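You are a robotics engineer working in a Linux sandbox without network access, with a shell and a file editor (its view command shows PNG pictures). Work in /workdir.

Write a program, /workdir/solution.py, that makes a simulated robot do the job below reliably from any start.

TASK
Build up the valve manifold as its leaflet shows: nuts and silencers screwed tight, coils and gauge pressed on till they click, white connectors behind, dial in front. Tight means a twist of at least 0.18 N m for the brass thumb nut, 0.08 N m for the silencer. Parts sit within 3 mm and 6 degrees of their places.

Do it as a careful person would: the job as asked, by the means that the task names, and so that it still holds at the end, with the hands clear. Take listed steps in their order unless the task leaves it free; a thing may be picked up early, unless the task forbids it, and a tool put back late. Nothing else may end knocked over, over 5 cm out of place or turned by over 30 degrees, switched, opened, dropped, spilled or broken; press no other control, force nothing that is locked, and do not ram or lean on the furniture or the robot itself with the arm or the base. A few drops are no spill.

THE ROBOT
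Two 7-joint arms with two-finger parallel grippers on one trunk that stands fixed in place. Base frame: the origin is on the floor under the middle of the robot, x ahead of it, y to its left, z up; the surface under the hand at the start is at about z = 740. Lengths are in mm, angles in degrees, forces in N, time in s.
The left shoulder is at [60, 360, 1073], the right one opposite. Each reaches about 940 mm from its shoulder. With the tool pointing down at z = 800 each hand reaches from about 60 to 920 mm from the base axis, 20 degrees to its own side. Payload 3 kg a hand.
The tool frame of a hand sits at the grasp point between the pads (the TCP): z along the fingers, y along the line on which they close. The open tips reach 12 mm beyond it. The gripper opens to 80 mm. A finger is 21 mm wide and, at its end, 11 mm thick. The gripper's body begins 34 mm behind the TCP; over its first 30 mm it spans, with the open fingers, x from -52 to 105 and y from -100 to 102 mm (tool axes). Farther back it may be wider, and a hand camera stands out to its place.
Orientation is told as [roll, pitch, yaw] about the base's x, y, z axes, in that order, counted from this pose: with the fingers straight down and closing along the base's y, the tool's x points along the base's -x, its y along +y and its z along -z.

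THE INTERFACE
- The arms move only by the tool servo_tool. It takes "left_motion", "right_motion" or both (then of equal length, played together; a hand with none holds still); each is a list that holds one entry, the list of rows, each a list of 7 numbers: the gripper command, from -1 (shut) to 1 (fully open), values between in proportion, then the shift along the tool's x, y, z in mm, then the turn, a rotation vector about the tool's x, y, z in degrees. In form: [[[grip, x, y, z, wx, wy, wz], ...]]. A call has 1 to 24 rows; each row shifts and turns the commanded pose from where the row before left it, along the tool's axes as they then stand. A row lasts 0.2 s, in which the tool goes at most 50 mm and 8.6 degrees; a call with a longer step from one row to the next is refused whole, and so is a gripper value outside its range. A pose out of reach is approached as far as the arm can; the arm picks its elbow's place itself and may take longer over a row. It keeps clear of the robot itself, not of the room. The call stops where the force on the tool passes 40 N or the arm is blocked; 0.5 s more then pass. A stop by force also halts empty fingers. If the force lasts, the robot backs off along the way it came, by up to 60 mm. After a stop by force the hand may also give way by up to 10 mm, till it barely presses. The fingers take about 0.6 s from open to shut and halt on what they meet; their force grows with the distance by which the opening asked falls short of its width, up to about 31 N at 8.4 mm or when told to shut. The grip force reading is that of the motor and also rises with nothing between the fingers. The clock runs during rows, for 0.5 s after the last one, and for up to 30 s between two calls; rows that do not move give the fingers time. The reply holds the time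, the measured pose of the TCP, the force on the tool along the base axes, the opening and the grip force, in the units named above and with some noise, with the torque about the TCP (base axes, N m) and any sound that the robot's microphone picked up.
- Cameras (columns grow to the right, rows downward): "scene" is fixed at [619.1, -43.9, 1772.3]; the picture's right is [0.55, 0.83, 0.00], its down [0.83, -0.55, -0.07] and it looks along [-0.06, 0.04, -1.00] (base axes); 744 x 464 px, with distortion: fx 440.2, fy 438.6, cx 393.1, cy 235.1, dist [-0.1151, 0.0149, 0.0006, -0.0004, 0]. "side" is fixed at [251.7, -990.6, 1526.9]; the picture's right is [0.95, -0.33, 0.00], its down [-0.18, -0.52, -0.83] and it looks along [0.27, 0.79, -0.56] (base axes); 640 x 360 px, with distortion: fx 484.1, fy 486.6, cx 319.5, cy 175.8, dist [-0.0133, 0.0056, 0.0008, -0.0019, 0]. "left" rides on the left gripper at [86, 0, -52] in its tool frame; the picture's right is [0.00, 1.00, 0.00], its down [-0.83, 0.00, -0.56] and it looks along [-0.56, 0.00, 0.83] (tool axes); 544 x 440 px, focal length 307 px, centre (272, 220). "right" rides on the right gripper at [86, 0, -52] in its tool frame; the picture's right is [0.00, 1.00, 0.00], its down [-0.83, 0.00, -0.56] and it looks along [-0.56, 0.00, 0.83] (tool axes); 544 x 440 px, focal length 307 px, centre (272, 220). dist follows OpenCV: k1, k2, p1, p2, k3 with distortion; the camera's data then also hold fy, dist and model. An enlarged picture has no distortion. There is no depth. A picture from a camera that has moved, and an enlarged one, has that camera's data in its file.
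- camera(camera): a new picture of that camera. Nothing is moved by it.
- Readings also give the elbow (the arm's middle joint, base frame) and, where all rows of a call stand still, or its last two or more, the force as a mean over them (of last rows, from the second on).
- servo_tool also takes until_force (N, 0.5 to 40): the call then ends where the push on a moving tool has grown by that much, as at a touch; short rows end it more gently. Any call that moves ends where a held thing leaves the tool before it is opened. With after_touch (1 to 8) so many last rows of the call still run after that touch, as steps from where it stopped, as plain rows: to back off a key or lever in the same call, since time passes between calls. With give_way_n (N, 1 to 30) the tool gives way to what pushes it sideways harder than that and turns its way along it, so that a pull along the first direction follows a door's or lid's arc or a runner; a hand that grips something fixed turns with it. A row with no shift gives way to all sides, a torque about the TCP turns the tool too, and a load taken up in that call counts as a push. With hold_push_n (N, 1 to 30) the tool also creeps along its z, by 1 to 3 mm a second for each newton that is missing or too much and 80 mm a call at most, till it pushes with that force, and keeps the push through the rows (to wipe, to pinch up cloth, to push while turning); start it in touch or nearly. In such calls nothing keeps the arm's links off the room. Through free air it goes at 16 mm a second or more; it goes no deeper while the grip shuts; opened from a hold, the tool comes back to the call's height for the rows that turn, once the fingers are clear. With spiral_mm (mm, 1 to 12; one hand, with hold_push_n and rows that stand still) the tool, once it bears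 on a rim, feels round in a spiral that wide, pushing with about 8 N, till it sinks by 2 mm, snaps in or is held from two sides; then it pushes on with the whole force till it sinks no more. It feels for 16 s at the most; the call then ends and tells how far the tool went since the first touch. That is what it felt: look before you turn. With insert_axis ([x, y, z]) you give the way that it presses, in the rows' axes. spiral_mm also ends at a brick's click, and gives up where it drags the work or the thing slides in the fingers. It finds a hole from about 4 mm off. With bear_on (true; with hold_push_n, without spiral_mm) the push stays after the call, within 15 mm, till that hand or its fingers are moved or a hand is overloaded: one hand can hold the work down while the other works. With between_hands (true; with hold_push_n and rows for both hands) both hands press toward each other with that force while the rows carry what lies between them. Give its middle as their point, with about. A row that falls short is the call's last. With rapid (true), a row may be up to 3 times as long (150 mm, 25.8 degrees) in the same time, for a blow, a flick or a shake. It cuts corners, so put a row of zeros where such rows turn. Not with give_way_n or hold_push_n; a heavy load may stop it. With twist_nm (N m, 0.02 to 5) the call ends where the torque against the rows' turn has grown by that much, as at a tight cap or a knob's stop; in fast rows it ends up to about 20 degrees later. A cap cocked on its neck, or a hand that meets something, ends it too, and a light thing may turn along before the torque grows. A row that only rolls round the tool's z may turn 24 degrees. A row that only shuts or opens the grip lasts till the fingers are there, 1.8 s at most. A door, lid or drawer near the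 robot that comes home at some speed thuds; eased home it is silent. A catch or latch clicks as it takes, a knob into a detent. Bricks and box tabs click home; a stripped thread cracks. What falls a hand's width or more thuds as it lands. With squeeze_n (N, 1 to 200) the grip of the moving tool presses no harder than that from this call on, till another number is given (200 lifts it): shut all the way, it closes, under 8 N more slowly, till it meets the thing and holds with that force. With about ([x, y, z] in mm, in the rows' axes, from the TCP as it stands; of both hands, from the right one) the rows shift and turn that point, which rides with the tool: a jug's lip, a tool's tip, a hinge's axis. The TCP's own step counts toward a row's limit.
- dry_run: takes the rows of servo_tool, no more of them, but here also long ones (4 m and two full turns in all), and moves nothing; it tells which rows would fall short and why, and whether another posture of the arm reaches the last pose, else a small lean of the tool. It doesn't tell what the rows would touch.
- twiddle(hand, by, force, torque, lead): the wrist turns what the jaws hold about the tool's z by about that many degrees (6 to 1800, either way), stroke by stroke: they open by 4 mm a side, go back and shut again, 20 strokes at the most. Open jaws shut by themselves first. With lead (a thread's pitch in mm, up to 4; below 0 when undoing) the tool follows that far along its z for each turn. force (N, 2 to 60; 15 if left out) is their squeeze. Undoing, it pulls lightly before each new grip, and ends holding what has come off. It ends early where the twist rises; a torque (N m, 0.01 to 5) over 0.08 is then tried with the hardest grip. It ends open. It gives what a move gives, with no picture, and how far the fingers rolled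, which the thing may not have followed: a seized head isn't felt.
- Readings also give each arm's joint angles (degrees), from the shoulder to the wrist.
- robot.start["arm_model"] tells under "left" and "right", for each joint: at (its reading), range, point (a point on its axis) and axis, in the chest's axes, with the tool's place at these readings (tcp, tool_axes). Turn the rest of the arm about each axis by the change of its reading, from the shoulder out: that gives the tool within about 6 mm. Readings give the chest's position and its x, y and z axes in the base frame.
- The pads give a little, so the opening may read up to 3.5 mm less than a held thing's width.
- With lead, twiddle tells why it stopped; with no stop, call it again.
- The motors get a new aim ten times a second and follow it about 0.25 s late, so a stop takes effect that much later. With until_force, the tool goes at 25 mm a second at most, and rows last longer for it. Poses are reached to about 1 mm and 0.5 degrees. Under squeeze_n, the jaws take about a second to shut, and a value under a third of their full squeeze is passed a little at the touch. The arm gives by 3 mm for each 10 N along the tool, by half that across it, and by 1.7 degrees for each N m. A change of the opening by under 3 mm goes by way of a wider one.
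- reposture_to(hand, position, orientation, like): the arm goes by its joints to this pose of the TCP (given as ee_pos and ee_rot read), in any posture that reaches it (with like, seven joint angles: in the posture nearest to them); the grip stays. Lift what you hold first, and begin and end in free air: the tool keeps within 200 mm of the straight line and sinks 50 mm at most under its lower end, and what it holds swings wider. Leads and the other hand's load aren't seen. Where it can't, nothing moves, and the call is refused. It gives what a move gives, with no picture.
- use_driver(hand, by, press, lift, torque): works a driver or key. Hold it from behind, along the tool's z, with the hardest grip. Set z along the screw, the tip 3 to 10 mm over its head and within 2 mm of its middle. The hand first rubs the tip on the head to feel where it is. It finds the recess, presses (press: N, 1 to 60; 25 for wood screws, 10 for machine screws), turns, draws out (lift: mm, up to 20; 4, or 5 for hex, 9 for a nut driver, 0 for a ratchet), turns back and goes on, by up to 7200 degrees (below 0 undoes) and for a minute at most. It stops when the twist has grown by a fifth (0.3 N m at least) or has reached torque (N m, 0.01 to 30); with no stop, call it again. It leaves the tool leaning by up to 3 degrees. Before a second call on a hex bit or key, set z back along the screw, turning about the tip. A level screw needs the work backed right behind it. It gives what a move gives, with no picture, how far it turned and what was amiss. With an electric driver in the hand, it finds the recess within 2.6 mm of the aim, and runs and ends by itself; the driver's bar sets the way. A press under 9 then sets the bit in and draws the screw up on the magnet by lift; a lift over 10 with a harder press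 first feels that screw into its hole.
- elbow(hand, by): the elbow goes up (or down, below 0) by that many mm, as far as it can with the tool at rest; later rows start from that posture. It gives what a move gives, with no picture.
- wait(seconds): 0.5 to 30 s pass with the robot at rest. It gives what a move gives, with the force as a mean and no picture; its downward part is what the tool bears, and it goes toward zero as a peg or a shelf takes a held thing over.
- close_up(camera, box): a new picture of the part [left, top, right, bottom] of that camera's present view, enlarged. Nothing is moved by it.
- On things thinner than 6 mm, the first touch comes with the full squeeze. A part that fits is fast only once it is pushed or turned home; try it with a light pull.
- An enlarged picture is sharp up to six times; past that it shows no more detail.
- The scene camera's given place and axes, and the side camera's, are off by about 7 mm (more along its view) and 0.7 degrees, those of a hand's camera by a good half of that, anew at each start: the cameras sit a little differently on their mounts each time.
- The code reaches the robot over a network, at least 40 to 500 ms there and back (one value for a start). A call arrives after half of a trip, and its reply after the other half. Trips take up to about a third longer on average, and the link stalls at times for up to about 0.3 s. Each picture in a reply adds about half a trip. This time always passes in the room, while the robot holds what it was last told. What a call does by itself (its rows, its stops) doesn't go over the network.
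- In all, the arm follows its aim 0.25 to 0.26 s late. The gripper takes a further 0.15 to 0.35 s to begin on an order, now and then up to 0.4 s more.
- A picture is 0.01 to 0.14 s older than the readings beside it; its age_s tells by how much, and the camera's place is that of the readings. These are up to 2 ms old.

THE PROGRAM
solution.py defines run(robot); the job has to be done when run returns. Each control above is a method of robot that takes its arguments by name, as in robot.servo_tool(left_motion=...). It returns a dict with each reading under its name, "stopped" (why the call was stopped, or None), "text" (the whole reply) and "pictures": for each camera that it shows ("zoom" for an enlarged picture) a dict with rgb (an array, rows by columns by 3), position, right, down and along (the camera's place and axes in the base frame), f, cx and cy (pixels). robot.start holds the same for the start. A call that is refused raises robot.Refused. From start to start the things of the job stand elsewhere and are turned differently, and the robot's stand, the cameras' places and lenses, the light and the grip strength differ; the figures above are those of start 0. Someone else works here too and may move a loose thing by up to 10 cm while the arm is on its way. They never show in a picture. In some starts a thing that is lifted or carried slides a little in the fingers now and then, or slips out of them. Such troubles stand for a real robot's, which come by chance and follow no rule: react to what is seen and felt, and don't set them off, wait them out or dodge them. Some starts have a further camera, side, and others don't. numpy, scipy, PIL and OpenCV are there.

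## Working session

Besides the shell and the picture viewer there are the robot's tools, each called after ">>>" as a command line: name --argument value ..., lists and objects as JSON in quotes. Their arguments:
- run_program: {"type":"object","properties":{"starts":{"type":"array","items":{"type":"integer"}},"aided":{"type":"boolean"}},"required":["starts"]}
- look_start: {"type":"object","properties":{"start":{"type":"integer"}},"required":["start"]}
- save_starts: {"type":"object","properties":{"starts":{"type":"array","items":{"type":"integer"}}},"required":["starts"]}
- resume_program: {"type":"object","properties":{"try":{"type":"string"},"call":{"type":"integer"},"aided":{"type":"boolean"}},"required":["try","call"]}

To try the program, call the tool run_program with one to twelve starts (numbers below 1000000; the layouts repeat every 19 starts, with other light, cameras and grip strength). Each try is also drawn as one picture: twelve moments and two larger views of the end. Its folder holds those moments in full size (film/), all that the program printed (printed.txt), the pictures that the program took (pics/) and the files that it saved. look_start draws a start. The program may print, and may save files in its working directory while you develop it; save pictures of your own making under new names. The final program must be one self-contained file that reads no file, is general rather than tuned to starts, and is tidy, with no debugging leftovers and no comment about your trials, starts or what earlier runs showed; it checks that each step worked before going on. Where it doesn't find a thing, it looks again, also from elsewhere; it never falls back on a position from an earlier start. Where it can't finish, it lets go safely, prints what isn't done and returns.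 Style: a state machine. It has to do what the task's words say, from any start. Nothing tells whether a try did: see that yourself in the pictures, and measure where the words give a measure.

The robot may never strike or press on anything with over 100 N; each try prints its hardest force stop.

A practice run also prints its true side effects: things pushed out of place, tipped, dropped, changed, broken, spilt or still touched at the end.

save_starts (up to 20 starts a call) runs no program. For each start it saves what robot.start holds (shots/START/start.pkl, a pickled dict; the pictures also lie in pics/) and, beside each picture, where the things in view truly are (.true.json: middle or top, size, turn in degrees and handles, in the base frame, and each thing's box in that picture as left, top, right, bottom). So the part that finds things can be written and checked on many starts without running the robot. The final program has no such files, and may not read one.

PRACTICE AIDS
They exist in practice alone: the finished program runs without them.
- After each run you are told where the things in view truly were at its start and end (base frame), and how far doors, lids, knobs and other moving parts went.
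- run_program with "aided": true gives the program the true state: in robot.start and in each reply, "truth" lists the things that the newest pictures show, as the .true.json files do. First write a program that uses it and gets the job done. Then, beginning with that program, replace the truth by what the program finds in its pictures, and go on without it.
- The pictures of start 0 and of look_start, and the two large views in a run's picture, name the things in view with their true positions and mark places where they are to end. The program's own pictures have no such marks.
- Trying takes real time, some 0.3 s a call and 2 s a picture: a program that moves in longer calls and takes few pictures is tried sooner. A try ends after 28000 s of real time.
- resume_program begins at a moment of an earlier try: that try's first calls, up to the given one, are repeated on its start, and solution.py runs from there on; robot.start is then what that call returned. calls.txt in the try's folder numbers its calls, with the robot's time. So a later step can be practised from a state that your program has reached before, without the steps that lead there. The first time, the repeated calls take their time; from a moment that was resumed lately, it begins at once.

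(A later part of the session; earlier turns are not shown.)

```bash
cd /workdir; cat src/45_scene.py src/50_find.py
```

```text
# ---------------------------------------------------------------- what is known about the bench

BENCH_FRONT = -112.0


@dataclasses.dataclass(eq=False)
class Part:
    kind: str
    pose: np.ndarray

    @property
    def shape(self):
        return SHAPES[self.kind]

    @property
    def centre(self):
        return apply(self.pose, self.shape.centre)


@dataclasses.dataclass(eq=False)
class Seat:
    """A place for a part, and how the part goes in; the heights count from the place."""

    kind: str
    pose: np.ndarray
    entry: float            # the part is lowered by feel from here
    drop: float             # it may be let go from here
    caught: float           # under this it has gone in, and isn't stopped by a rim
    passes: tuple = ()      # the steps that fasten the part once it is in
    torque: float = 0.0     # N m at which a screwed part counts as tight
    cost: float = 0.0
    is_on_table: bool = False
    passes_done: int = 0

    @property
    def passes_left(self):
        return self.passes[self.passes_done:]

    def height(self, pose):
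        return pose[2, 3] - self.pose[2, 3]

    def holds(self, part):
        """Whether the part sits here, or waits here to be pressed or screwed home."""
        aside = np.linalg.norm(part.pose[:2, 3] - self.pose[:2, 3])
        highest = self.caught if self.passes_left else 2.2
        if part.kind != self.kind or aside > 2.2 or not -2.2 < self.height(part.pose) < highest:
            return False
        if self.torque:
            return angle_between(part.pose[:3, 2], UP) < (12 if self.passes_left else 5)
        return min(twist(part.pose @ twin, self.pose) for twin in twins(self.kind)) < 4.5


def leaflet_seats(manifold):
    """The seats in the order in which the leaflet fills them.

    A nut screwed down alone would tip the bar up over the nearest valve, so the nuts take turns:
    one is run near to the bar, the other levels it, and then each is tightened.
    """
    def seats(kinds, places, *details):
        return [Seat(kind, manifold @ shift(*place), *details) for kind, place in zip(kinds, places)]

    return (seats(["gasket"] * 4, [(0, y, 0) for y in STATIONS], 11, 4, 6)
            + seats(["blue valve", "yellow valve", "block", "red valve"], [(0, y, 2) for y in STATIONS], 9, 2, 4.5)
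            + seats(["bar"], [(STUD_X, 0, 26)], 22, 0, 3)
            + seats(["nut"], [(STUD_X, STUD_Y, 34)], 14, 6, 8.7, ("level", "tighten"), 0.18)
            + seats(["nut"], [(STUD_X, -STUD_Y, 34)], 14, 6, 8.7, ("near", "tighten"), 0.18)
            + seats(["coil"] * 3, [(ARMATURE_X, STATIONS[k], 26) for k in (0, 1, 3)], 21, 0, 9, ("press",))
            + seats(["gauge"], SOCKETS[:1], 16, 0, 5, ("press",))
            + seats(["silencer"] * 2, SOCKETS[1:], 12, 3, 6.5, ("tighten",), 0.08))


def overlap(shape, pose, other, other_pose, grow):
    """The share of a shape's skin that lies within another shape grown by that much."""
    if np.linalg.norm(apply(pose, shape.centre) - apply(other_pose, other.centre)) > shape.radius + other.radius:
        return 0.0
    return float(np.mean(other.gap(apply(inverse(other_pose) @ pose, shape.skin[::3])) < grow))


def is_double(shape, pose, other_pose):
    """Whether two poses of a shape are too alike to be those of two things."""
    apart = np.linalg.norm(apply(pose, shape.centre) - apply(other_pose, shape.centre))
    return apart < 10 and abs(pose[:3, shape.main_axis] @ other_pose[:3, shape.main_axis]) > 0.95


def leaflet_pose(manifold, foot):
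    return manifold @ shift(foot, 0, -MANIFOLD_HEIGHT) @ turn(y=LEAFLET_LEAN)


class Scene:
    """The fixed things and the parts, where they were last seen."""

    def __init__(self, manifold):
        self.manifold, self.seats = manifold, leaflet_seats(manifold)
        self.rack, self.rack_home, self.leaflet = None, None, leaflet_pose(manifold, 200)
        self.parts, self.shunned = [], []
        self.leeway = 0.0   # how far a hand may be planned into things, to be tried by feel

    def occupant(self, seat):
        return next((part for part in self.parts if seat.holds(part)), None)

    def open_seats(self):
        return [seat for seat in self.seats if seat.passes_left or not self.occupant(seat)]

    def next_seat(self):
        seats = self.open_seats()
        if seats and seats[0].kind == "nut":
            nuts = [seat for seat in seats if seat.kind == "nut"]
            return min(nuts, key=lambda seat: (bool(self.occupant(seat)), seat.passes_done, "near" not in seat.passes))
        return next(iter(seats), None)

    def loose(self, kind=None):
        return [part for part in self.parts
                if kind in (None, part.kind) and not any(seat.holds(part) for seat in self.seats)]

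    def stands(self, shape):
        """The poses, other than on the table, in which a shape can stand upright."""
        poses = [seat.pose for seat in self.seats if SHAPES[seat.kind] is shape]
        if shape is SHAPES["gauge"]:
            poses.append(self.seats[-1].pose)
        if self.rack is not None and shape in (SHAPES["gauge"], SHAPES["silencer"]):
            poses += [self.rack @ shift(*hole) for hole in RACK_HOLES]
        return poses

    def floors(self, shape, pose):
        return {stand[2, 3] for stand in self.stands(shape) if distance(stand, pose) < 7}

    def bears_on_rack(self, part):
        sunk = apply(shift(z=-3) @ part.pose, part.shape.skin)
        return self.rack is not None and RACK.gap(apply(inverse(self.rack), sunk)).min() < -0.3

    def things(self, *without):
        fixed = [(MANIFOLD, self.manifold)] + ([] if self.rack is None else [(RACK, self.rack)])
        return fixed + [(part.shape, part.pose) for part in self.parts if part not in without]

    def cloud(self, centre, *without):
        """Points on all the things that a hand at this place could meet."""
        points = np.concatenate([apply(pose, shape.hull) for shape, pose in self.things(*without)])
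        away = np.linalg.norm(points - centre, axis=1)
        return points[(away < np.where(points[:, 2] > TABLE_Z + 12, 170, 100)) & (points[:, 2] > TABLE_Z + 1)]

    def gaps(self, points, *without):
        """How far each point is from the nearest thing, as far as that is under 10 mm."""
        middle = points.mean(axis=0)
        spread = np.linalg.norm(points - middle, axis=1).max()
        gaps = [LEAFLET.gap(apply(inverse(self.leaflet), points))]
        for shape, pose in self.things(*without):
            local, centre = apply(inverse(pose), points), apply(inverse(pose), middle)
            gaps += [solid.gap(local) for solid in shape.solids if solid.gap(centre) < spread + 10]
        return np.min(gaps, axis=0)

    def is_free(self, shape, pose, limit=0.15):
        """Whether a shape in this pose is on the bench and takes room that nothing else has."""
        if apply(inverse(self.manifold) @ pose, shape.centre)[0] < BENCH_FRONT:
            return False
        stands = (MANIFOLD, RACK) if self.floors(shape, pose) else ()
        return all(overlap(shape, pose, other, other_pose, -1.5) < limit if other is not shape
                   else overlap(shape, pose, other, other_pose, 0.6) < limit + 0.35 and not is_double(shape, pose, other_pose)
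                   for other, other_pose in self.things() + [(LEAFLET, self.leaflet)] if other not in stands)

    def abroad(self, points):
        """From 0 to 1, how far points lie out among the neighbours' things."""
        y = apply(inverse(self.manifold), points)[..., 1]
        return ramp(y, -335, -400) + ramp(y, 260, 350)

    def plausibility(self, shape, pose):
        """From 0 to 1, how likely a shape is to lie like this."""
        skin = apply(pose, shape.skin)
        is_flat = (shape.rests @ pose[2, :3] > 0.996) & (skin[:, 2].min() < TABLE_Z + 1.5)
        gap = self.gaps(skin).min()
        support = 1.0 if is_flat[0] else 0.9 if is_flat.any() or gap < 2.5 else 0.75
        clash = ramp(gap, -1.5, -4) if pose[2, 2] < 0.99 else 0
        return support * (1 - 0.15 * self.abroad(pose[:3, 3])) * (1 - 0.3 * clash)

    def leaflet_gap(self, points):
        return LEAFLET.gap(apply(inverse(self.leaflet), points)).min()


# ---------------------------------------------------------------- finding things

LOOKS_LIKE = {"steel": ("black", "white"), "black": ("steel",), "brass": ("yellow",)}
RANDOM = np.random.default_rng(0)


def evidence(view, colour, things, width):
    """Positive where the view shows that colour on something new, negative where it shows another."""
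    like = likeness(view.smoothed(), colour).astype(np.float32)
    unsure, explained = (np.zeros(like.shape, np.uint8) for _ in range(2))
    bodies = [(finger_solids(round(view.opening)), view.tool)] + [(shape.solids, pose) for shape, pose in things]
    for solids, pose in bodies:
        for solid in solids:
            corners = view.project(apply(pose, solid.corners)).clip(-4000, 4000)
            is_alike = solid.colour in LOOKS_LIKE.get(colour, ()) + (None, colour)
            cv2.fillConvexPoly(explained if is_alike else unsure, cv2.convexHull(corners.round().astype(np.int32)), 1)
    explained = cv2.dilate(explained, disc(2))
    like[explained > 0] = 0
    too_wide = round((2.2 if colour in GREYS else 2.7) * width * view.magnification)
    like -= cv2.morphologyEx(like, cv2.MORPH_OPEN, np.ones((too_wide, too_wide), np.uint8))
    image = cv2.GaussianBlur(np.maximum(1.7 * like, np.maximum(0.45 * unsure, 0.65 * explained)) - 0.7, (0, 0), 1.2)
    image[[0, -1]] = image[:, [0, -1]] = 0
    return image.astype(np.float32)


def hot_spots(scene, views, images, spacing, count):
    """The places over the bench at which most views show the colour."""
    grid = apply(scene.manifold, plane_grid(np.arange(BENCH_FRONT, 290, 4), np.arange(-500, 460, 4)))
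    images = [cv2.GaussianBlur(np.maximum(image, 0), (0, 0), 4 * view.magnification) for view, image in zip(views, images)]
    layers, heights = [], TABLE_Z + vec(2, 11, 21, 32, 44, 56, 68)
    for height in heights:
        grid[..., 2] = height
        total, seen = 0, 0.5
        for view, image in zip(views, images):
            pixels = view.project(grid)
            covered = view.covers(pixels)
            total, seen = total + covered * sample(image, pixels), seen + covered
        in_front = LEAFLET.gap(apply(inverse(scene.leaflet), grid)) > 0
        layers.append(total / seen * in_front * (1 - 0.002 * (height - TABLE_Z)))
    heat, level, found = np.max(layers, axis=0) * (1 - 0.6 * scene.abroad(grid)), np.argmax(layers, axis=0), []
    while len(found) < count and heat.max() > 0.12:
        best = np.unravel_index(heat.argmax(), heat.shape)
        found.append(vec(*grid[best][:2], heights[level[best]]))
        heat[np.linalg.norm(grid - grid[best], axis=-1) < spacing] = 0
    return found


def colour_scores(shape, rotations, centres, views, images):
    """For many poses at once, the area of the shape on which the views show its colours."""
    total = 0
    for view, by_colour in zip(views, images):
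        camera = inverse(view.camera)
        to_camera, middles = (camera[:3, :3] @ rotations).astype(np.float32), apply(camera, centres).astype(np.float32)
        sight = -(unit(middles)[:, None] @ to_camera)[:, 0]
        score = 0
        for colour, points, areas in shape.patches:
            local = (points - shape.centre).astype(np.float32) @ to_camera.transpose(0, 2, 1) + middles[:, None]
            pixels = view.centre + view.focal * local[..., :2] / np.maximum(local[..., 2:], 1)
            score += (np.maximum(sight @ areas.T, 0) * sample(by_colour[colour], pixels)).sum(axis=1)
        total += np.where(score > 0, score, 0.5 * score)
    return total / len(views)


def match_colours(shape, spot, views, images, is_plain):
    """The poses near a spot in which the shape covers most of its colours.

    A plain pose is the shape's first rest on the table; otherwise it may lie or lean anyhow.
    """
    count, kept, brood = (500, 2, 50) if is_plain else (2400, 8, 40)
    rests = Rotation.from_rotvec([swing(rest + 1e-6, UP) for rest in shape.rests[:1 if is_plain else None]], degrees=True)
    props = RANDOM.choice([0] if is_plain else [0, 0.25, 0.8], (count, 1))
    turns = (Rotation.from_euler("z", RANDOM.uniform(0, 360, (count, 1)), degrees=True)
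             * Rotation.from_rotvec(RANDOM.normal(size=(count, 3)) * props) * rests[RANDOM.integers(len(rests), size=count)])
    centres = spot + RANDOM.normal(0, 3 + 0.12 * shape.radius, (count, 3)) - 100 * UP * (props == 0)
    for spread in (1.0, 0.7, 0.5, 0.35, 0.2, None):
        rotations = turns.as_matrix()
        lowest = TABLE_Z - (rotations[:, 2] @ (shape.corners - shape.centre).T).min(axis=1)
        centres[:, 2] = np.maximum(centres[:, 2], lowest)
        scores = colour_scores(shape, rotations, centres, views, images)
        scores -= abs(scores) * 0.003 * (centres[:, 2] - lowest)
        best, left = [], scores.copy()
        for _ in range(kept):
            best.append(left.argmax())
            left[rotations[:, :, shape.main_axis] @ rotations[best[-1], :, shape.main_axis] > 0.9] = -np.inf
        if spread is None:
            return [shift(*centres[k]) @ turn(*turns[k].as_rotvec(degrees=True)) @ shift(*-shape.centre)
                    for k in best[:kept // 2] if scores[k] > 0.6 * max(scores.max(), 1)]
        parents = np.repeat(best, brood)
        steps = RANDOM.normal(0, spread, (len(parents), 6))
        steps[::brood] = 0
        steps[:, 2:5] *= RANDOM.random((len(parents), 1)) < (0 if is_plain else 0.6)
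        turns = Rotation.from_rotvec(steps[:, 3:] * 5 / shape.radius) * turns[parents]
        centres = centres[parents] + steps[:, :3] * (3 + 0.06 * shape.radius) * (1, 1, 0.6)


def nearest_views(views, point, count=4):
    """The views that show a point best."""
    showing = [view for view in views if in_sight(view, point[None], ())[0]]
    return sorted(showing, key=lambda view: -view.scale(point) * (1 + view.covers(view.project(point), 40)))[:count]


def candidates(scene, shape, views, is_plain):
    """Yields poses in which a shape would explain colours that nothing in the scene explains."""
    width = np.median(np.ptp(shape.corners, axis=0))
    images = {view: {colour: evidence(view, colour, scene.things() + [(LEAFLET, scene.leaflet)], width)
                     for colour, _, _ in shape.patches} for view in views}
    for spot in hot_spots(scene, views, [images[view][shape.colour] for view in views], 12 + shape.radius / 2, 8):
        chosen = nearest_views(views, spot)
        if chosen:
            yield from match_colours(shape, spot, chosen, [images[view] for view in chosen], is_plain)


def find(scene, shape, views, guesses=()):
    """Yields, best first, the poses of a shape that the views show and the scene doesn't hold yet."""
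    def rated(pose, is_final):
        chosen = nearest_views(views, apply(pose, shape.centre))
        if not chosen or not scene.is_free(shape, pose, 0.45):
            return 0, pose
        if is_final:
            result = fit(shape, pose, chosen, scene.things(), scene.floors(shape, pose))
        else:
            result = Fit(shape, refine(shape, pose, chosen, scene.things(), 3 + shape.radius / 30), chosen, scene.things())
        rating = result.agreement * scene.plausibility(shape, result.pose) * min(0.7 + 0.15 * len(chosen), 1)
        return rating * scene.is_free(shape, result.pose), result.pose

    rough = []
    for poses, least in ((guesses, 1.4), (candidates(scene, shape, views, True), 1.4),
                         (candidates(scene, shape, views, False), 1.0)):
        rough = sorted(rough + [rated(pose, False) for pose in poses], key=lambda entry: -entry[0])
        while True:
            rough = [entry for entry in rough if entry[0] > 0.6 * shape.least_agreement and scene.is_free(shape, entry[1])]
            final = [rated(pose, True) for _, pose in rough[:1 if least > 1 else 3]]
            rating, pose = max(final, key=lambda entry: entry[0], default=(0, None))
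            if rating < least * shape.least_agreement:
                break
            yield pose


def find_leaflet(manifold, views):
    """The pose of the leaflet behind the manifold in which all views agree on its print, or None."""
    grid = plane_grid(np.arange(30, 140, 1.5), np.arange(-200, 150, 1.5))[..., ::-1]
    best = 0.3, None
    for foot in range(170, 320, 2):
        pose = leaflet_pose(manifold, foot)
        prints = []
        for view in views:
            pixels = view.project(apply(pose, grid))
            flat = cv2.GaussianBlur(sample(view.grey(), pixels), (0, 0), 1.0)
            prints.append((flat - cv2.GaussianBlur(flat, (0, 0), 6), view.covers(pixels) & (pixels[..., 1] < 335)))
        scores = [np.corrcoef(first[seen & also], second[seen & also])[0, 1]
                  for (first, seen), (second, also) in itertools.combinations(prints, 2) if (seen & also).sum() > 1500]
        if scores and np.mean(scores) > best[0]:
            best = np.mean(scores), pose
    return best[1]


def find_rack(scene, views):
    """Finds the rack afresh; its ribs repeat, so a fit is tried at each of their steps, and turned round."""
    starts, scene.rack = [] if scene.rack is None else [scene.rack], None
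    for pose in itertools.islice(find(scene, RACK, views), 1):
        starts += [RACK.resting(turn(z=heading(pose[:3, 0])) @ twin, apply(pose, RACK.centre)) @ shift(y=y)
                   for twin in HALF_TURNS for y in range(-100, 101, 50)]
    poses = [refine(RACK, start, views, scene.things(), 3.0, LEVEL) for start in starts]
    scene.rack = max(poses, key=lambda pose: Fit(RACK, pose, views, scene.things()).agreement, default=None)
    scene.rack_home = scene.rack if scene.rack_home is None else scene.rack_home


def review(scene, views, subject=None):
    """Corrects the poses of the parts that the views show well, and forgets those that are gone.

    Returns the parts that the views bear out only weakly.
    """
    loose, doubtful = scene.loose(), []
    for part in sorted(scene.parts, key=lambda part: part is not subject):
        shape, others = part.shape, scene.things(part)
        skin = apply(part.pose, shape.skin[::7])
        showing = [view for view in views if part is subject or in_sight(view, skin, others).mean() > 0.7]
        if len(showing) < 2:
            continue
        is_settled = part is not subject and part not in loose
        if is_settled and Fit(shape, part.pose, showing, others).agreement > 0.6 * shape.least_agreement:
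            continue
        result = fit(shape, part.pose, showing, others, scene.floors(shape, part.pose))
        certainty = result.agreement / shape.least_agreement
        is_known = any(other is shape and is_double(shape, result.pose, pose) for other, pose in others)
        if certainty < (0.8 if part is subject else 0.55) or is_known:
            scene.parts.remove(part)
            continue
        if certainty > 0.8:
            part.pose = result.pose
        if certainty < 1.2 and not is_settled:
            doubtful.append(part)
    return doubtful


def take_stock(scene, views, is_whole):
    """Brings the scene up to date with the views, and adds the missing things that they show.

    With views of the whole bench, the rack and the doubtful parts are sought afresh.
    """
    doubtful = review(scene, views)
    for kind in ("blue valve", "yellow valve", "red valve", "block", "gasket", "nut", "coil", "gauge", "silencer", "bar"):
        if kind == "coil" and is_whole:
            find_rack(scene, views)
        doubted = [part for part in doubtful if part.kind == kind and is_whole]
        scene.parts = [part for part in scene.parts if part not in doubted]
        missing = sum(seat.kind == kind for seat in scene.seats) - sum(part.kind == kind for part in scene.parts)
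        guesses = scene.stands(SHAPES[kind]) + [part.pose for part in doubted]
        for pose in itertools.islice(find(scene, SHAPES[kind], views, guesses), missing):
            scene.parts.append(Part(kind, pose))
```

```bash
cd /workdir; cat src/60_hand.py
```

```text
# ---------------------------------------------------------------- hands

SAFE_Z = 845.0
TIP, PAD_HALF, WIDE_OPEN = 12.0, 10.5, 80.0
# A finger is thin from its tip to the knuckle, and thick behind that.
THIN, THICK, KNUCKLE = 11.8, 22.4, -5.0
BODY_BOXES = np.array([[(-30, 30), (-102, 102), (-110, -33)], [(-52, -28), (-16, 16), (-82, -44)],
                       [(70, 108), (-16, 16), (-85, -47)], [(30, 75), (-8, 8), (-112, -66)],
                       [(-72, 72), (-72, 72), (-150, -112)], [(-50, 50), (-50, 50), (-300, -105)]], float)
BODY_BALLS, BALL_RADIUS = np.array([(0, -55, -72.0), (0, 55, -79.5)]), 50.0
BODY_POINTS = np.concatenate([box(*sides).skin(25) for sides in BODY_BOXES])
NO_LOAD = np.zeros((0, 3))
# The share of a hand's miss that is taken for drift of its aim; the rest is the joints' coarseness.
DRIFT_GAIN = 0.3


def finger_points(opening):
    half = opening / 2
    return np.array([(x, sign * y, z) for x in (-PAD_HALF, PAD_HALF) for sign in (-1, 1)
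                     for y, z in ((half, TIP), (half + THIN, TIP), (half + THICK, KNUCKLE))])


class Hand:
    """One arm with its gripper and camera."""

    def __init__(self, robot, side):
        self.robot, self.side = robot, side
        self.outward = 1 if side == "left" else -1
        self.shoulder = np.array(robot.start["chest position"]) + robot.start["arm_model"][side]["point"][0]
        self.balls = BODY_BALLS * (1, self.outward, 1)
        self.park = placed(tool_down(), (450, 400 * self.outward, 1000))
        self.lens, self.sounds, self.load = Lens(), "", NO_LOAD
        self.read(robot.start)
        self.aim, self.grip, self.first_joints = self.pose.copy(), WIDE_OPEN, self.joints

    def read(self, reply):
        self.pose = shift(*reply[self.side + "_ee_pos"])
        angles = Rotation.from_euler("xyz", reply[self.side + "_ee_rot"], degrees=True)
        self.pose[:3, :3] = angles.as_matrix() @ DOWN[:3, :3]
        self.opening = reply[self.side + "_gripper_width"]
        self.joints = [float(angle) for angle in reply[self.side + "_joint angles"]]
        self.torque = reply[self.side + "_wrist_torque"][2]
        self.stopped = reply.get("stopped")
        self.sounds += "".join(re.findall(r"^heard:.*", reply["text"], re.MULTILINE))

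    def lean_and_roll(self, pose):
        """An orientation as a lean from straight down and a yaw, and the middle of the wrist's range of yaws."""
        lean = swing(-UP, pose[:3, 2])
        yaw = heading(-(turn(*-lean) @ pose)[:3, 0])
        middle = heading(pose[:3, 3] - self.shoulder) - 45 * self.outward
        return lean, (yaw - middle + 180) % 360 - 180 + middle, middle

    def reaches(self, pose):
        _, yaw, middle = self.lean_and_roll(pose)
        wrist = apply(inverse(pose @ shift(z=-210)), self.shoulder)
        stretch = math.hypot(math.hypot(wrist[0], wrist[1]) - 88, wrist[2])
        return stretch < 708 and abs(yaw - middle) < 152

    def outline(self, pose):
        """Points on the hand, its open fingers and what it carries."""
        return apply(pose, np.concatenate([BODY_POINTS, finger_points(WIDE_OPEN), self.load]))

    def raised(self, pose):
        """The pose, lifted if need be till the hand and its load clear all the parts."""
        return shift(z=max(SAFE_Z - self.outline(pose)[:, 2].min(), 0)) @ pose

    def facing(self, point, away, orientation):
        """The pose in which the camera has the point in its middle, that far away."""
        camera = placed(orientation, 0) @ self.lens.mount
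        return placed(orientation, point - away * camera[:3, 2] - camera[:3, 3])

    def path(self, poses, step, angle=7.5, ease=False):
        """Poses in short steps from the present aim through the given ones; with ease, the last grow shorter."""
        for start, end in zip([self.aim, *poses], poses):
            (lean0, yaw0, _), (lean1, yaw1, _) = self.lean_and_roll(start), self.lean_and_roll(end)
            turning = np.linalg.norm(lean1 - lean0) + abs(yaw1 - yaw0)
            count = math.ceil(max(distance(start, end) / step, turning / angle, 0.5))
            shares = np.arange(1, count + 1.0)
            if ease and end is poses[-1]:
                shares = np.r_[shares[:-1], count - vec(0.45, 0.15, 0.03, 0)]
            for share in shares / count:
                yield placed(turn(*(lean0 + share * (lean1 - lean0))) @ tool_down(yaw0 + share * (yaw1 - yaw0)),
                             start[:3, 3] + share * (end - start)[:3, 3])

    def row(self, *change):
        return [float(value) for value in (2 * self.grip / WIDE_OPEN - 1, *(change or [0] * 6))]

    def rows(self, path):
        poses = [self.aim, *path]
        changes = [inverse(start) @ end for start, end in zip(poses, poses[1:])]
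        return [self.row(*change[:3, 3], *rotation_vector(change)) for change in changes]

    def play(self, rows, **options):
        """Runs rows of any number; tells whether they were stopped."""
        for first in range(0, len(rows), 24):
            batch = rows[first:first + 24]
            self.read(self.robot.servo_tool(**{self.side + "_motion": [batch]}, **options))
            for row in batch:
                self.aim = self.aim @ shift(*row[1:4]) @ turn(*row[4:])
            if self.stopped:
                self.aim = self.pose.copy()
                break
        return bool(self.stopped)

    def can_follow(self, poses):
        rows = self.rows(self.path(poses, 250, 70))
        return "short" not in self.robot.dry_run(**{self.side + "_motion": [rows]})["text"]

    def move(self, *poses, step=40.0):
        """Goes through these poses in free air and comes to rest at the last."""
        goal = poses[-1]
        if not self.play(self.rows(self.path(poses, step, ease=True)) + [self.row()] * 2):
            self.aim = blend(self.aim, self.pose, DRIFT_GAIN)
            self.settle(goal, 1.8)
        if self.stopped or distance(self.pose, goal) > 5 or twist(self.pose, goal) > 3:
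            raise Trouble(f"the {self.side} hand did not get to {goal[:3, 3].round()}")

    def is_wound_up(self):
        """Whether the arm's free joints have crept toward their ends."""
        return max(abs(self.joints[0]), abs(self.joints[2])) > 115

    def reposture(self):
        """Takes the parked arm back to the posture that it began with."""
        self.read(self.robot.reposture_to(hand=self.side, position=self.park[:3, 3].tolist(),
                                          orientation=[0, 0, 0], like=self.first_joints))
        self.aim = self.pose.copy()

    def settle(self, goal, tolerance=1.1):
        """Takes out what is left between the hand and a pose close by."""
        for _ in range(3):
            if self.stopped or max(distance(self.pose, goal), 2 * twist(self.pose, goal)) < tolerance:
                break
            self.aim = blend(self.aim, self.pose, 0.5)
            self.feel(goal, 8, 4)

    def feel(self, goal, force, step):
        """Creeps toward a pose; tells whether the hand met something on the way."""
        start, line = self.aim, (goal - self.aim)[:3, 3]
        if not self.play(self.rows(self.path([goal], step)) + [self.row()], until_force=force):
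            self.aim = blend(self.aim, self.pose, DRIFT_GAIN)
        elif "row's line" in self.stopped:
            self.aim = blend(start, goal, np.clip((self.pose - start)[:3, 3] @ line / (line @ line + 1e-6), 0, 1))
        return bool(self.stopped)

    def rub(self, offsets, push):
        """Goes through level offsets from the present aim while pushing straight down."""
        path = [shift(*offset[:2]) @ self.aim for offset in offsets]
        downward = [float(value) for value in -self.aim[2, :3]]
        if not self.play(self.rows(path), hold_push_n=push, insert_axis=downward):
            self.aim[2, 3] = self.pose[2, 3]

    def roll(self, angle, **options):
        """Turns about the tool's z, clockwise from behind; tells whether that was stopped."""
        count = math.ceil(abs(angle) / 20 + 1e-6)
        return self.play([self.row(0, 0, 0, 0, 0, angle / count)] * count, **options)

    def mean_torque(self):
        readings = []
        for _ in range(4):
            self.play([self.row()] * 2)
            readings.append(self.torque)
        return np.mean(readings)

    def set_grip(self, opening, **options):
        self.grip = min(opening, WIDE_OPEN)
        self.play([self.row()] * 3, **options)

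    def holds(self, width, slack=0.0):
        """With slack the part was taken askew: it may be held wider, or have flipped flat between the pads."""
        return max(0 if slack else width - 3.5, 0.8) < self.opening < width + 1.5 + slack

    def look(self, point=None, span=None):
        """A picture; with a point, enlarged so that it shows span mm around it."""
        if point is None:
            picture = self.robot.camera(camera=self.side)["pictures"][self.side]
        else:
            local = apply(inverse(self.pose @ self.lens.mount), point)
            size = PICTURE_SIZE * np.clip(span * FOCAL / local[2] / PICTURE_SIZE[1], 1 / 6, 0.98)
            corner = np.clip((PICTURE_SIZE - size) / 2 + FOCAL * local[:2] / local[2], 0, PICTURE_SIZE - size)
            edges = [int(value) for value in (*corner, *(corner + size))]
            picture = self.robot.close_up(camera=self.side, box=edges)["pictures"]["zoom"]
        axes = np.stack([picture[name] for name in ("right", "down", "along")], axis=1)
        tool = np.eye(4)
        tool[:3, :3] = Rotation.from_matrix(axes @ CAMERA_IN_TOOL[:3, :3].T).as_matrix()
        tool[:3, 3] = picture["position"] - apply(tool, CAMERA_IN_TOOL[:3, 3])
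        return View(self.lens, tool, self.opening, picture)


# ---------------------------------------------------------------- routes and viewpoints

def leaflet_room(scene, hand, pose, points):
    return min(scene.leaflet_gap(points), scene.leaflet_gap(apply(pose, hand.balls)) - BALL_RADIUS)


def is_clear(scene, hand, pose, margin):
    """Whether the hand reaches a pose, above the parts and off the leaflet."""
    points = hand.outline(pose)
    return hand.reaches(pose) and points[:, 2].min() > SAFE_Z - 8 and leaflet_room(scene, hand, pose, points) > margin


def route(scene, hand, goal):
    """Waypoints from one raised pose to another."""
    ends = [leaflet_room(scene, hand, pose, hand.outline(pose)) for pose in (hand.aim, goal)]
    margin = min(20, min(ends) - 1)
    for back, rise in ((0, 0), (0, 30), (45, 0), (45, 40), (100, 50), (170, 80)):
        detour = shift(-back, 0, rise)
        way = [detour @ hand.aim, detour @ goal, goal] if back or rise else [goal]
        if all(is_clear(scene, hand, pose, margin) for pose in list(hand.path(way, 30, 12))[1:-1]):
            return way
    raise Trouble(f"no way for the {hand.side} hand to {goal[:3, 3].round()}")


def viewpoint(scene, hand, points, others, taken, away):
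    """A pose from which the hand's camera sees most of the points, and otherwise than from the poses taken."""
    centre, options = points.mean(axis=0), []
    sights = [(pose @ hand.lens.mount)[:3, 3] - centre for pose in taken]
    near_yaw = hand.lean_and_roll(taken[0] if taken else hand.aim)[1]
    for yaw, pitch in itertools.product(range(-150, 151, 30), (-22, 0, 22)):
        pose = hand.raised(hand.facing(centre, away, tool_down(yaw, pitch)))
        if is_clear(scene, hand, pose, 20):
            view = View(hand.lens, pose, WIDE_OPEN)
            apart = min((angle_between(view.camera[:3, 3] - centre, sight) for sight in sights), default=90)
            turning = abs(hand.lean_and_roll(pose)[1] - near_yaw)
            options.append((2.5 * ramp(apart, 38, 10) - 3 * in_sight(view, points, others).mean()
                            + turning / 250 + abs(pitch) / 100 + RANDOM.uniform(0, 0.15), pose))
    if not options:
        raise Trouble(f"the {hand.side} hand can't look at {centre.round()}")
    return min(options, key=lambda option: option[0])[1]
```

```bash
cd /workdir; cat src/65_plan.py
```

```text
# ---------------------------------------------------------------- choosing grasps

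BACK = 45.0
RELEASE = 3.6
MOST_LEAN = 56.0
SHUNNED_COST = 5.0
PAD_POINTS = plane_grid(np.linspace(-9.6, 9.6, 13), np.arange(-2.75, TIP, 0.5)).reshape(-1, 3)[:, [0, 2, 1]]


def body_gap(hand, local):
    """How far points, given in the tool's axes, stay from the hand's body as it comes along its z."""
    local = local[local[:, 2] < -5]
    if not len(local):
        return 20.0
    aside = abs(local[:, None, :2] - BODY_BOXES[:, :2].mean(axis=2)) - np.ptp(BODY_BOXES[:, :2], axis=2) / 2
    boxes = np.maximum(aside.max(axis=2), local[:, 2:] - BODY_BOXES[:, 2, 1])
    offsets = local[:, None] - hand.balls
    offsets[..., 2] = np.maximum(offsets[..., 2], 0)
    return min(boxes.min(), np.linalg.norm(offsets, axis=2).min() - BALL_RADIUS)


def finger_gap(local, width, opening):
    """The same for the room that the fingers need to shut on that width; their tips may just touch."""
    x, y, z = abs(local[:, 0]), abs(local[:, 1]), local[:, 2]
    inside = np.maximum(x - PAD_HALF, width / 2 - y)
    tips = np.maximum(y - opening / 2 - THIN, 2 * (z - TIP + 1.3))
    links = np.maximum(y - opening / 2 - THICK, z - KNUCKLE)
    return np.maximum(inside, np.minimum(tips, links)).min(initial=20.0)


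def lean_of(pose):
    return angle_between(pose[:3, 2], -UP)


def hand_cost(scene, hand, pose, cloud, width, opening, margin=0.3):
    """How awkward a pose is for a hand; infinite where it doesn't reach or would touch something."""
    back = pose @ shift(z=-BACK)
    if not hand.reaches(pose) or not hand.reaches(back):
        return math.inf
    body, fingers = apply(pose, BODY_POINTS), apply(pose, finger_points(opening))
    room = min(body[:, 2].min() - TABLE_Z, apply(pose, hand.balls)[:, 2].min() - BALL_RADIUS - TABLE_Z,
               leaflet_room(scene, hand, pose, body) - 3, scene.leaflet_gap(fingers) + 2.5,
               leaflet_room(scene, hand, back, apply(back, BODY_POINTS)) - 3)
    if room < 2 - scene.leeway or fingers[:, 2].min() < TABLE_Z - 0.6:
        return math.inf
    local = apply(inverse(pose), cloud)
    tight = finger_gap(local, width, opening)
    if tight < margin - scene.leeway:
        return math.inf
    room = min(room, body_gap(hand, local))
    if room < 1 - scene.leeway:
        return math.inf
    _, yaw, middle = hand.lean_and_roll(pose)
    low = body[body[:, 2] < TABLE_Z + 125]
    trespass = abs(apply(inverse(scene.manifold), low)[:, 1]).max(initial=0) - 340
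    across = -hand.outward * pose[1, 3]
    shunned = sum(ramp(twist(pose, other), 30, 10) for other in scene.shunned if distance(pose, other) < 10)
    return (4 * ramp(tight, 3, 0.6) ** 2 + 1.5 * ramp(room, 8, 1) + max(0.6 - min(tight, room), 0)
            + (lean_of(pose) / 25) ** 2
            + 0.5 * (abs(yaw - middle - 45 * hand.outward) / 120) ** 2
            + 3 * ramp(trespass, 0, 100) + ramp(across, 0, 400) + SHUNNED_COST * shunned)


@dataclasses.dataclass
class Grasp:
    pose: np.ndarray        # of the tool, in the part's frame
    contact: np.ndarray     # the middle of where the pads touch, in the tool's frame
    width: float
    opening: float
    cost: float
    slack: float = 0.0      # how much wider the part may be held, when it stays askew


# For each way to shut on a part: the direction in the part's frame, the width there,
# the points to aim at, and how far the fingertips may pass them.
ON_Y, ON_X, ON_Z = np.eye(4), turn(z=90), turn(x=90)
BODY_HOLDS = [(ON_Y, 20, [(x, 0, 12) for x in (-4, 0, -10, 6, -17, 14)], (0, -3.5, 5, 9.5)),
              (ON_X, 56, [(0, y, 12) for y in (0, -5, 5)], (0, -3.5, 5, 9.5))]
HOLDS = {
    "gasket": [(ON_Y, 20, [(x, 0, 1) for x in (0, 6, 12, 18, 23)], (1, 2.5, 4.5)),
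               (ON_X, 56, [(0, y, 1) for y in (0, 2.5, 5, 7.5, 10)], (1, 2.5, 4.5)),
               (ON_Z, 2, [(x, 0, 1) for x in (0, 10, 20)], (2, -3))],
    "blue valve": BODY_HOLDS, "yellow valve": BODY_HOLDS, "red valve": BODY_HOLDS, "block": BODY_HOLDS,
    "bar": [(ON_X, 18, [(0, y, 4) for y in (0, 8, 16, 22, 30, 45, 60, 75, 88)], (3, 1)),
            (ON_Z, 8, [(0, y, 4) for y in (0, 16, 45)], (-1,))],
    "nut": [(ON_Y, 25.4, [(0, 0, 10)], (7.5, 4))],
    "coil": [(ON_Y, 22, [(x, 0, 12) for x in (0, -4, 4)], (0, -3.5, 5, 9.5)),
             (ON_X, 29.7, [(3.85, y, 12) for y in (0, -4, 4, -8, 8)], (1, -2, 6))],
    "silencer": [(ON_Y, 21.8, [(0, 0, z) for z in (22, 16)], (6, 1, 10)), (ON_Z, 42, [(0, 0, 13)], (9, 6))],
    "gauge": [(ON_X, 20, [(0, 0, 30.3)], (4, -2, -8))]
    + [(turn(x=angle), 40, [(x, 0, 30.3) for x in (0, 3, -3, 6, -6)], (8, 4)) for angle in (0, -12, 12, -24, 24)],
}


@functools.cache
def grasps(kind):
    """All the grasps whose pads get a fair hold of the part."""
    shape, found = SHAPES[kind], []
    for closing, width, points, depths in HOLDS[kind]:
        family = []
        for point, depth, pitch in itertools.product(points, depths, np.arange(-180, 180, 7.5)):
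            slant = math.radians((pitch + 45) % 90 - 45)
            ahead = (depth - PAD_HALF * abs(math.sin(slant))) / math.cos(slant) - TIP
            pose = shift(*point) @ closing @ tool_down(0, pitch) @ shift(z=ahead)
            touched = [shape.gap(apply(pose, PAD_POINTS + (0, sign * (width / 2 - 0.7), 0))) < 0 for sign in (-1, 1)]
            pressed = PAD_POINTS[touched[0] & touched[1]]
            if len(pressed) > 3:
                family.append((pose, len(pressed), pressed.mean(axis=0)))
        most = np.percentile([count for _, count, _ in family], 90)
        for (pose, count, contact), flip in itertools.product(family, HALF_TURNS):
            view = View(Lens(), pose @ flip, width)
            lever = np.linalg.norm((apply(pose, contact) - shape.centre)[:2])
            cost = (4 * max(1 - count / most, 0) ** 2 + min((lever / 18) ** 2, lever / 14) + 0.9 * (width > 29)
                    + 2 * (not view.covers(view.project(shape.corners), 15).any()))
            if count > 0.1 * most:
                found += [Grasp(pose @ flip, apply(flip, contact), width, width + 2 * play, cost + extra)
                          for play, extra in ((5, 0), (2, 1))]
    return found


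@functools.cache
def rough_grasps(kind):
    """Grasps that are askew to a flat part, so that it may turn as the fingers shut."""
    shape, found = SHAPES[kind], []
    for closing, width, points, _ in HOLDS[kind][:-1]:
        sides = apply(inverse(shift(*shape.centre) @ closing), shape.hull)[:, 1]
        for point, depth, yaw, roll, pitch in itertools.product(points, (2, 5, 9), range(-30, 31, 15),
                                                                range(-16, 17, 8), range(-180, 180, 15)):
            pose = shift(*point) @ closing @ turn(z=yaw) @ turn(x=roll) @ tool_down(0, pitch) @ shift(z=depth - TIP)
            x, y, z = apply(inverse(pose), shape.hull).T
            is_padded, passed = (abs(x) < PAD_HALF - 1) & (z < TIP - 1), y[(abs(x) < PAD_HALF + 2) & (z < TIP + 2)]
            count = min((is_padded & (sign * sides > width / 2 - 0.1)).sum() for sign in (-1, 1))
            if count > 8 and (yaw or roll):
                span, cost = np.ptp(passed), 3 * ramp(count, 25, 8) + (yaw / 25) ** 2 + (roll / 15) ** 2
                pose = pose @ shift(y=passed.min() + span / 2)
                found += [Grasp(pose @ flip, TIP * UP, width, span + 5, cost, max(span - width, 1)) for flip in HALF_TURNS]
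    return found


def free_yaws(scene, hands, part, position, width, opening):
    """The hand that can turn farthest while it points down at the part, and its first and last yaw."""
    cloud, options = scene.cloud(position, part), []
    for margin, limit in ((2.2, SHUNNED_COST), (0.3, math.inf)):
        for hand in hands:
            yaws = hand.lean_and_roll(placed(DOWN, position))[2] + np.arange(140, -141, -10)
            costs = {yaw: hand_cost(scene, hand, placed(tool_down(yaw), position), cloud, width, opening, margin)
                     for yaw in yaws}
            for is_free, span in itertools.groupby(yaws, lambda yaw: costs[yaw] < limit):
                span = list(span)
                if is_free and len(span) > 3:
                    options.append((len(span) + 3 * hand.outward * np.sign(position[1]), hand, span[0], span[-1]))
        if options:
            return max(options, key=lambda option: option[0])[1:]
    raise Trouble(f"no room to work on the {part.kind}")


# ---------------------------------------------------------------- choosing what to move

FLAT_KINDS = ("gasket", "bar")
LIFTS = np.r_[0.5:6:0.5, 6:14:1.5, 16:50:4]


@dataclasses.dataclass
class Plan:
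    """Which hand takes a part how, and to which seat."""

    hand: Hand
    part: Part
    grasp: Grasp
    start: np.ndarray       # the part's pose, and the same at the seat, turned to suit the grasp
    target: np.ndarray
    seat: Seat
    way_out: np.ndarray
    cost: float

    @property
    def pick(self):
        return self.start @ self.grasp.pose


def lying_over(scene, shape, pose, *without):
    """The loose parts that a shape would meet if it were lifted straight up from that pose."""
    skin, found = apply(pose, shape.skin), []
    for other in scene.loose():
        if other not in without and np.linalg.norm((other.centre - skin.mean(0))[:2]) < shape.radius + other.shape.radius:
            local, upward = apply(inverse(other.pose), skin), other.pose[2, :3]
            below = local[(other.shape.gap(local) > -0.5) | (not without)]
            if sum((other.shape.gap(below + lift * upward) < -0.8).sum() > 2 for lift in LIFTS) > 0:
                found.append(other)
    return found


def way_out_of(scene, part):
    """The shortest sideways step after which nothing fixed is over the part, or None."""
    skin, loose = apply(part.pose, part.shape.skin), scene.loose() + [part]
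    skin = skin[scene.gaps(skin, *loose) > -0.7]
    steps = [vec(0, 0, 0)]
    if not scene.floors(part.shape, part.pose):
        steps += [apply(turn(z=angle), (length, 0, 1.5)) for length in (6, 12) for angle in range(0, 360, 45)]
    for step in steps:
        stops = [step / 2, step] + [step + UP * lift for lift in LIFTS[3::3]]
        if all(scene.gaps(skin + stop, *loose).min() > -0.8 for stop in stops):
            return step
    return None if len(steps) > 1 else steps[0]


def best_plan(scene, hands, part, seats, limit=30.0, is_rough=False):
    """The least awkward way to bring the part to one of the seats, or None."""
    way_out, turns = way_out_of(scene, part), twins(part.kind)
    if way_out is None or not seats:
        return None
    choices = rough_grasps(part.kind) if is_rough else grasps(part.kind)
    axes = np.array([grasp.pose[:3, 2] for grasp in choices])
    near, own = scene.cloud(part.centre, part), apply(part.pose, part.shape.skin)
    clouds = [scene.cloud(seat.pose[:3, 3], part) for seat in seats]

    def lean_costs(pose):
        leans = np.degrees(np.arccos(np.max([-axes @ (pose @ twin)[2, :3] for twin in turns], axis=0).clip(-1, 1)))
        return np.where(leans < MOST_LEAN, (leans / 25) ** 2, math.inf)

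    def pick_cost(hand, start, grasp):
        pose = start @ grasp.pose
        if lean_of(pose) > MOST_LEAN or body_gap(hand, apply(inverse(pose), own)) < 1:
            return math.inf
        return grasp.cost + hand_cost(scene, hand, pose, near, grasp.width, grasp.opening)

    end_bounds = np.transpose([seat.cost + lean_costs(seat.pose) for seat in seats])
    bounds = lean_costs(part.pose) + end_bounds.min(axis=1) + [grasp.cost for grasp in choices]
    best = None
    for k, hand in itertools.product(np.argsort(bounds), hands):
        if bounds[k] > limit:
            break
        grasp = choices[k]
        cost, start = min(((pick_cost(hand, part.pose @ twin, grasp), part.pose @ twin) for twin in turns),
                          key=lambda option: option[0])
        lifted = shift(*(way_out + 15 * UP)) @ start @ grasp.pose
        if cost + end_bounds[k].min() > limit or hand_cost(scene, hand, lifted, near, grasp.width, grasp.width) == math.inf:
            continue
        for j, twin in itertools.product(np.argsort(end_bounds[k]), turns):
            if cost + end_bounds[k, j] > limit:
                break
            seat = seats[j]
            pose = shift(z=seat.drop) @ seat.pose @ twin @ grasp.pose
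            total = cost + seat.cost + hand_cost(scene, hand, pose, clouds[j], grasp.width, grasp.width + RELEASE)
            if total < limit:
                best, limit = Plan(hand, part, grasp, start, seat.pose @ twin, seat, way_out, total), total - 0.05
    return best


def cheapest_plan(scene, hands, parts, seat, limit):
    best = None
    for part in parts:
        best = best_plan(scene, hands, part, [seat], best.cost if best else limit) or best
    return best


def elbow_room(scene, part):
    """A function that tells how far points are from the other things, seen from above."""
    corner = scene.manifold @ shift(BENCH_FRONT - 10, -345, -MANIFOLD_HEIGHT)
    free = np.pad(np.ones((640, 380), np.uint8), 1)
    outlines = [apply(pose, solid.corners) for thing, pose in scene.things(part) for solid in thing.solids]
    for outline in outlines + [apply(scene.leaflet, LEAFLET.corners)]:
        corners = apply(inverse(corner), outline)[:, :2]
        cv2.fillConvexPoly(free, cv2.convexHull(corners.round().astype(np.int32)), 0)
    room = cv2.distanceTransform(free, cv2.DIST_L2, 3)
    return lambda points: sample(room, apply(inverse(corner), points)[..., :2])


def spare_seats(scene, part):
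    """Seats for a part in each of its rests and headings, each at a roomy place of the table.

    A flat part may also be let go as it leans now, and the gauge may wait upright in the last socket.
    """
    shape, room, seats = part.shape, elbow_room(scene, part), []
    places = apply(scene.manifold, plane_grid(np.arange(-70, 150, 8), np.arange(-290, 250, 8)).reshape(-1, 3))
    remote = np.linalg.norm(places - (part.centre + scene.manifold[:3, 3]) / 2, axis=1)
    rests = list(shape.rests) + [part.pose[2, :3]] * bool(part.kind in FLAT_KINDS and abs(part.pose[2, 2]) < 0.995)
    for (rank, rest), yaw in itertools.product(enumerate(rests), range(0, 360, 45)):
        orientation = turn(z=yaw) @ turn(*swing(rest + 1e-6, UP))
        outline = apply(orientation, shape.skin[::5] - shape.centre)
        clearance = room(places[:, None] + outline).min(axis=1)
        best = (np.minimum(clearance, 45) - 0.03 * remote).argmax()
        if clearance[best] > 6:
            cost = 3 * (rank > 0) + 2 * ramp(clearance[best], 40, 6)
            pose = shape.resting(orientation, places[best])
            seats.append(Seat(part.kind, pose, entry=10, drop=7, caught=30, cost=cost, is_on_table=True))
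    if part.kind == "gauge" and not scene.floors(shape, part.pose) & {scene.manifold[2, 3]}:
        seats += [Seat(part.kind, scene.seats[-1].pose @ turn(z=yaw), entry=16, drop=1, caught=6) for yaw in (0, 90, -90)]
    return seats


def onward_cost(scene, hands, part, pose, seat):
    """How awkward it would be to take the part to its seat, once it has come to rest from that pose."""
    start, shape = part.pose, part.shape
    level = turn(*swing(pose[:3, 2], UP)) @ pose if part.kind in FLAT_KINDS else righted(shape, pose)
    part.pose = pose if scene.floors(shape, pose) else shape.resting(level, apply(pose, shape.centre))
    plan = best_plan(scene, hands, part, [seat], 11)
    part.pose = start
    return plan.cost if plan else math.inf


def stopovers(scene, hands, part, seat):
    """The spare seats from which the part could go on to its own."""
    costs = [(spare, onward_cost(scene, hands, part, spare.pose, seat)) for spare in spare_seats(scene, part)]
    return [dataclasses.replace(spare, cost=cost) for spare, cost in costs if cost < math.inf]


def plan_aside(scene, hands, part, seats, limit):
    """The best plan with a square grasp, or for a flat part else that with a rough one."""
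    plan = best_plan(scene, hands, part, seats, limit)
    return plan if plan or part.kind not in FLAT_KINDS else best_plan(scene, hands, part, seats, limit, True)


def hindrances(scene, hands, part):
    """Yields the loose neighbours but for which the part could be set aside."""
    skin, seats = apply(part.pose, part.shape.skin), spare_seats(scene, part)
    gaps = {other: other.shape.gap(apply(inverse(other.pose), skin)).min() for other in scene.loose() if other is not part}
    for other in sorted(gaps, key=gaps.get):
        if gaps[other] < (130 if apply(other.pose, other.shape.corners)[:, 2].max() > TABLE_Z + 35 else 35):
            without = copy.copy(scene)
            without.parts = [kept for kept in scene.parts if kept is not other]
            if plan_aside(without, hands, part, seats, 15):
                yield other


@dataclasses.dataclass
class Slide:
    """Which hand sets its shut fingertips where on a part, and which way it draws the part."""

    hand: Hand
    part: Part
    pick: np.ndarray
    way: np.ndarray


def fingertip_travel(part):
    """How far the fingertips go for each mm that the part follows them; rubber clings to the table."""
    return 1.4 if part.kind == "gasket" else 1.0


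def fingertip_poses(scene, hands, part):
    """Some hands and poses, least awkward first, that put shut fingertips on a part's body."""
    body = part.shape.solids[0]
    points, areas = body.patches(max(6, body.radius / 7))
    points = apply(part.pose, points[unit(areas) @ part.pose[2, :3] > 0.85])
    if not len(points):
        return []
    own = apply(part.pose, part.shape.hull)
    cloud = np.concatenate([scene.cloud(part.centre, part), own[own[:, 2] > points[:, 2].max() + 3]])
    offsets = np.linalg.norm(points - points.mean(axis=0), axis=1) / body.radius
    tips, found = np.array(list(itertools.product((-PAD_HALF, 0, PAD_HALF), (-THIN, 0, THIN), [TIP]))), []
    for lean in (0, 12, 25):
        for side, yaw in itertools.product(range(0, 360 if lean else 1, 45), range(0, 360, 30)):
            orientation = turn(*apply(turn(z=side), (lean, 0, 0))) @ tool_down(yaw)
            corners = apply(orientation, tips)
            lowest = corners[corners[:, 2] < corners[:, 2].min() + 0.1].mean(axis=0)
            for k, hand in itertools.product(np.flatnonzero(offsets < 0.8)[::2], hands):
                pose = placed(orientation, points[k] - lowest)
                cost = hand_cost(scene, hand, pose, cloud, 0, 0) + 3 * offsets[k]
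                found += [(cost, hand, pose)] * bool(cost < 15)
        if len(found) > 60:
            break
    return [(hand, pose) for _, hand, pose in sorted(found, key=lambda option: option[0])[:60]]


def free_ways(scene, part):
    """Level ways, roomiest end first, along which the part can slide to where it lies flat on the table."""
    skin, room, found = apply(part.pose, part.shape.skin[::2]), elbow_room(scene, part), []
    skin = skin[scene.gaps(skin + UP, part) > 0] + UP
    for angle in range(0, 360, 15):
        direction = apply(turn(z=angle), (1, 0, 0))
        for length in range(5, 150, 5):
            way = length * direction
            x, y, _ = apply(inverse(scene.manifold), part.centre + way)
            if x < BENCH_FRONT + 32 or abs(y) > 310 or scene.gaps(skin + way, part).min() < 0:
                break
            clearance = room((skin + way)[None]).min()
            if length >= 15 and clearance > 1:
                found.append((min(clearance, 25) - length / 6, way))
    return [way for _, way in sorted(found, key=lambda option: -option[0])]


def best_slide(scene, hands, part, seat=None, ways=None):
    """How to slide a part to a roomier place, from which it could go on to the seat; or None.

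    A part that bears on the rack can drag it along, so that is a last resort, and done only a short way.
    """
    is_on_rack = scene.bears_on_rack(part)
    if scene.floors(part.shape, part.pose) or is_on_rack and (not scene.leeway or distance(scene.rack, scene.rack_home) > 10):
        return None
    poses, options = fingertip_poses(scene, hands, part), []
    for way in free_ways(scene, part) if ways is None else ways:
        if len(options) >= (14 if seat else 1) or not poses:
            break
        if any(np.linalg.norm(way - other) < 16 for _, other, _ in options):
            continue
        step = unit(way) * min(np.linalg.norm(way), 22 if is_on_rack else 45)
        stroke = step * fingertip_travel(part)
        cloud = scene.cloud(part.centre + stroke / 2, part)
        for hand, pose in poses:
            if all(hand_cost(scene, hand, shift(*share * stroke) @ pose, cloud, 0, 0) < 15 for share in (1, 0.67, 0.33)):
                cost = onward_cost(scene, hands, part, shift(*way) @ part.pose, seat) if seat else 0
                options.append((cost + np.linalg.norm(way) / 20 + len(options) / 4, way, Slide(hand, part, pose, step)))
                break
    cost, _, slide = min(options, key=lambda option: option[0], default=(math.inf, None, None))
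    return slide if cost < math.inf else None


def next_plan(scene, hands, seat):
    """The next move toward filling a seat: a part straight to it, or else something set aside first."""
    parts, intruders = scene.loose(seat.kind), lying_over(scene, SHAPES[seat.kind], seat.pose)
    covers = {part: [other for other in intruders if other is not part]
              + lying_over(scene, part.shape, part.pose, part) for part in parts}
    ready = [part for part in parts if not covers[part]]

    def asides(part):
        yield plan_aside(scene, hands, part, spare_seats(scene, part), 30)
        yield best_slide(scene, hands, part)

    def slides():
        for part in ready:
            yield best_slide(scene, hands, part, seat)

    def plans():
        yield cheapest_plan(scene, hands, ready, seat, 11)
        for cover in itertools.chain(*covers.values()):
            yield from asides(cover)
        if seat.kind in FLAT_KINDS:
            yield from slides()
        for part in ready:
            stopover = plan_aside(scene, hands, part, stopovers(scene, hands, part, seat), 20)
            yield best_plan(scene, hands, part, [seat], min(stopover.cost + 3, 15) if stopover else 15) or stopover
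        if seat.kind not in FLAT_KINDS:
            yield from slides()
        for part in ready:
            for other in hindrances(scene, hands, part):
                yield from asides(other)
        yield cheapest_plan(scene, hands, parts, seat, 30)
        for part in parts:
            skin = apply(part.pose, part.shape.skin)
            gaps = {other: other.shape.gap(apply(inverse(other.pose), skin)).min() for other in scene.loose()}
            for other in sorted(gaps, key=gaps.get):
                if other is not part and gaps[other] < 35:
                    yield from asides(other)
        for part in parts:
            yield from asides(part)

    return next(filter(None, plans()), None)
```

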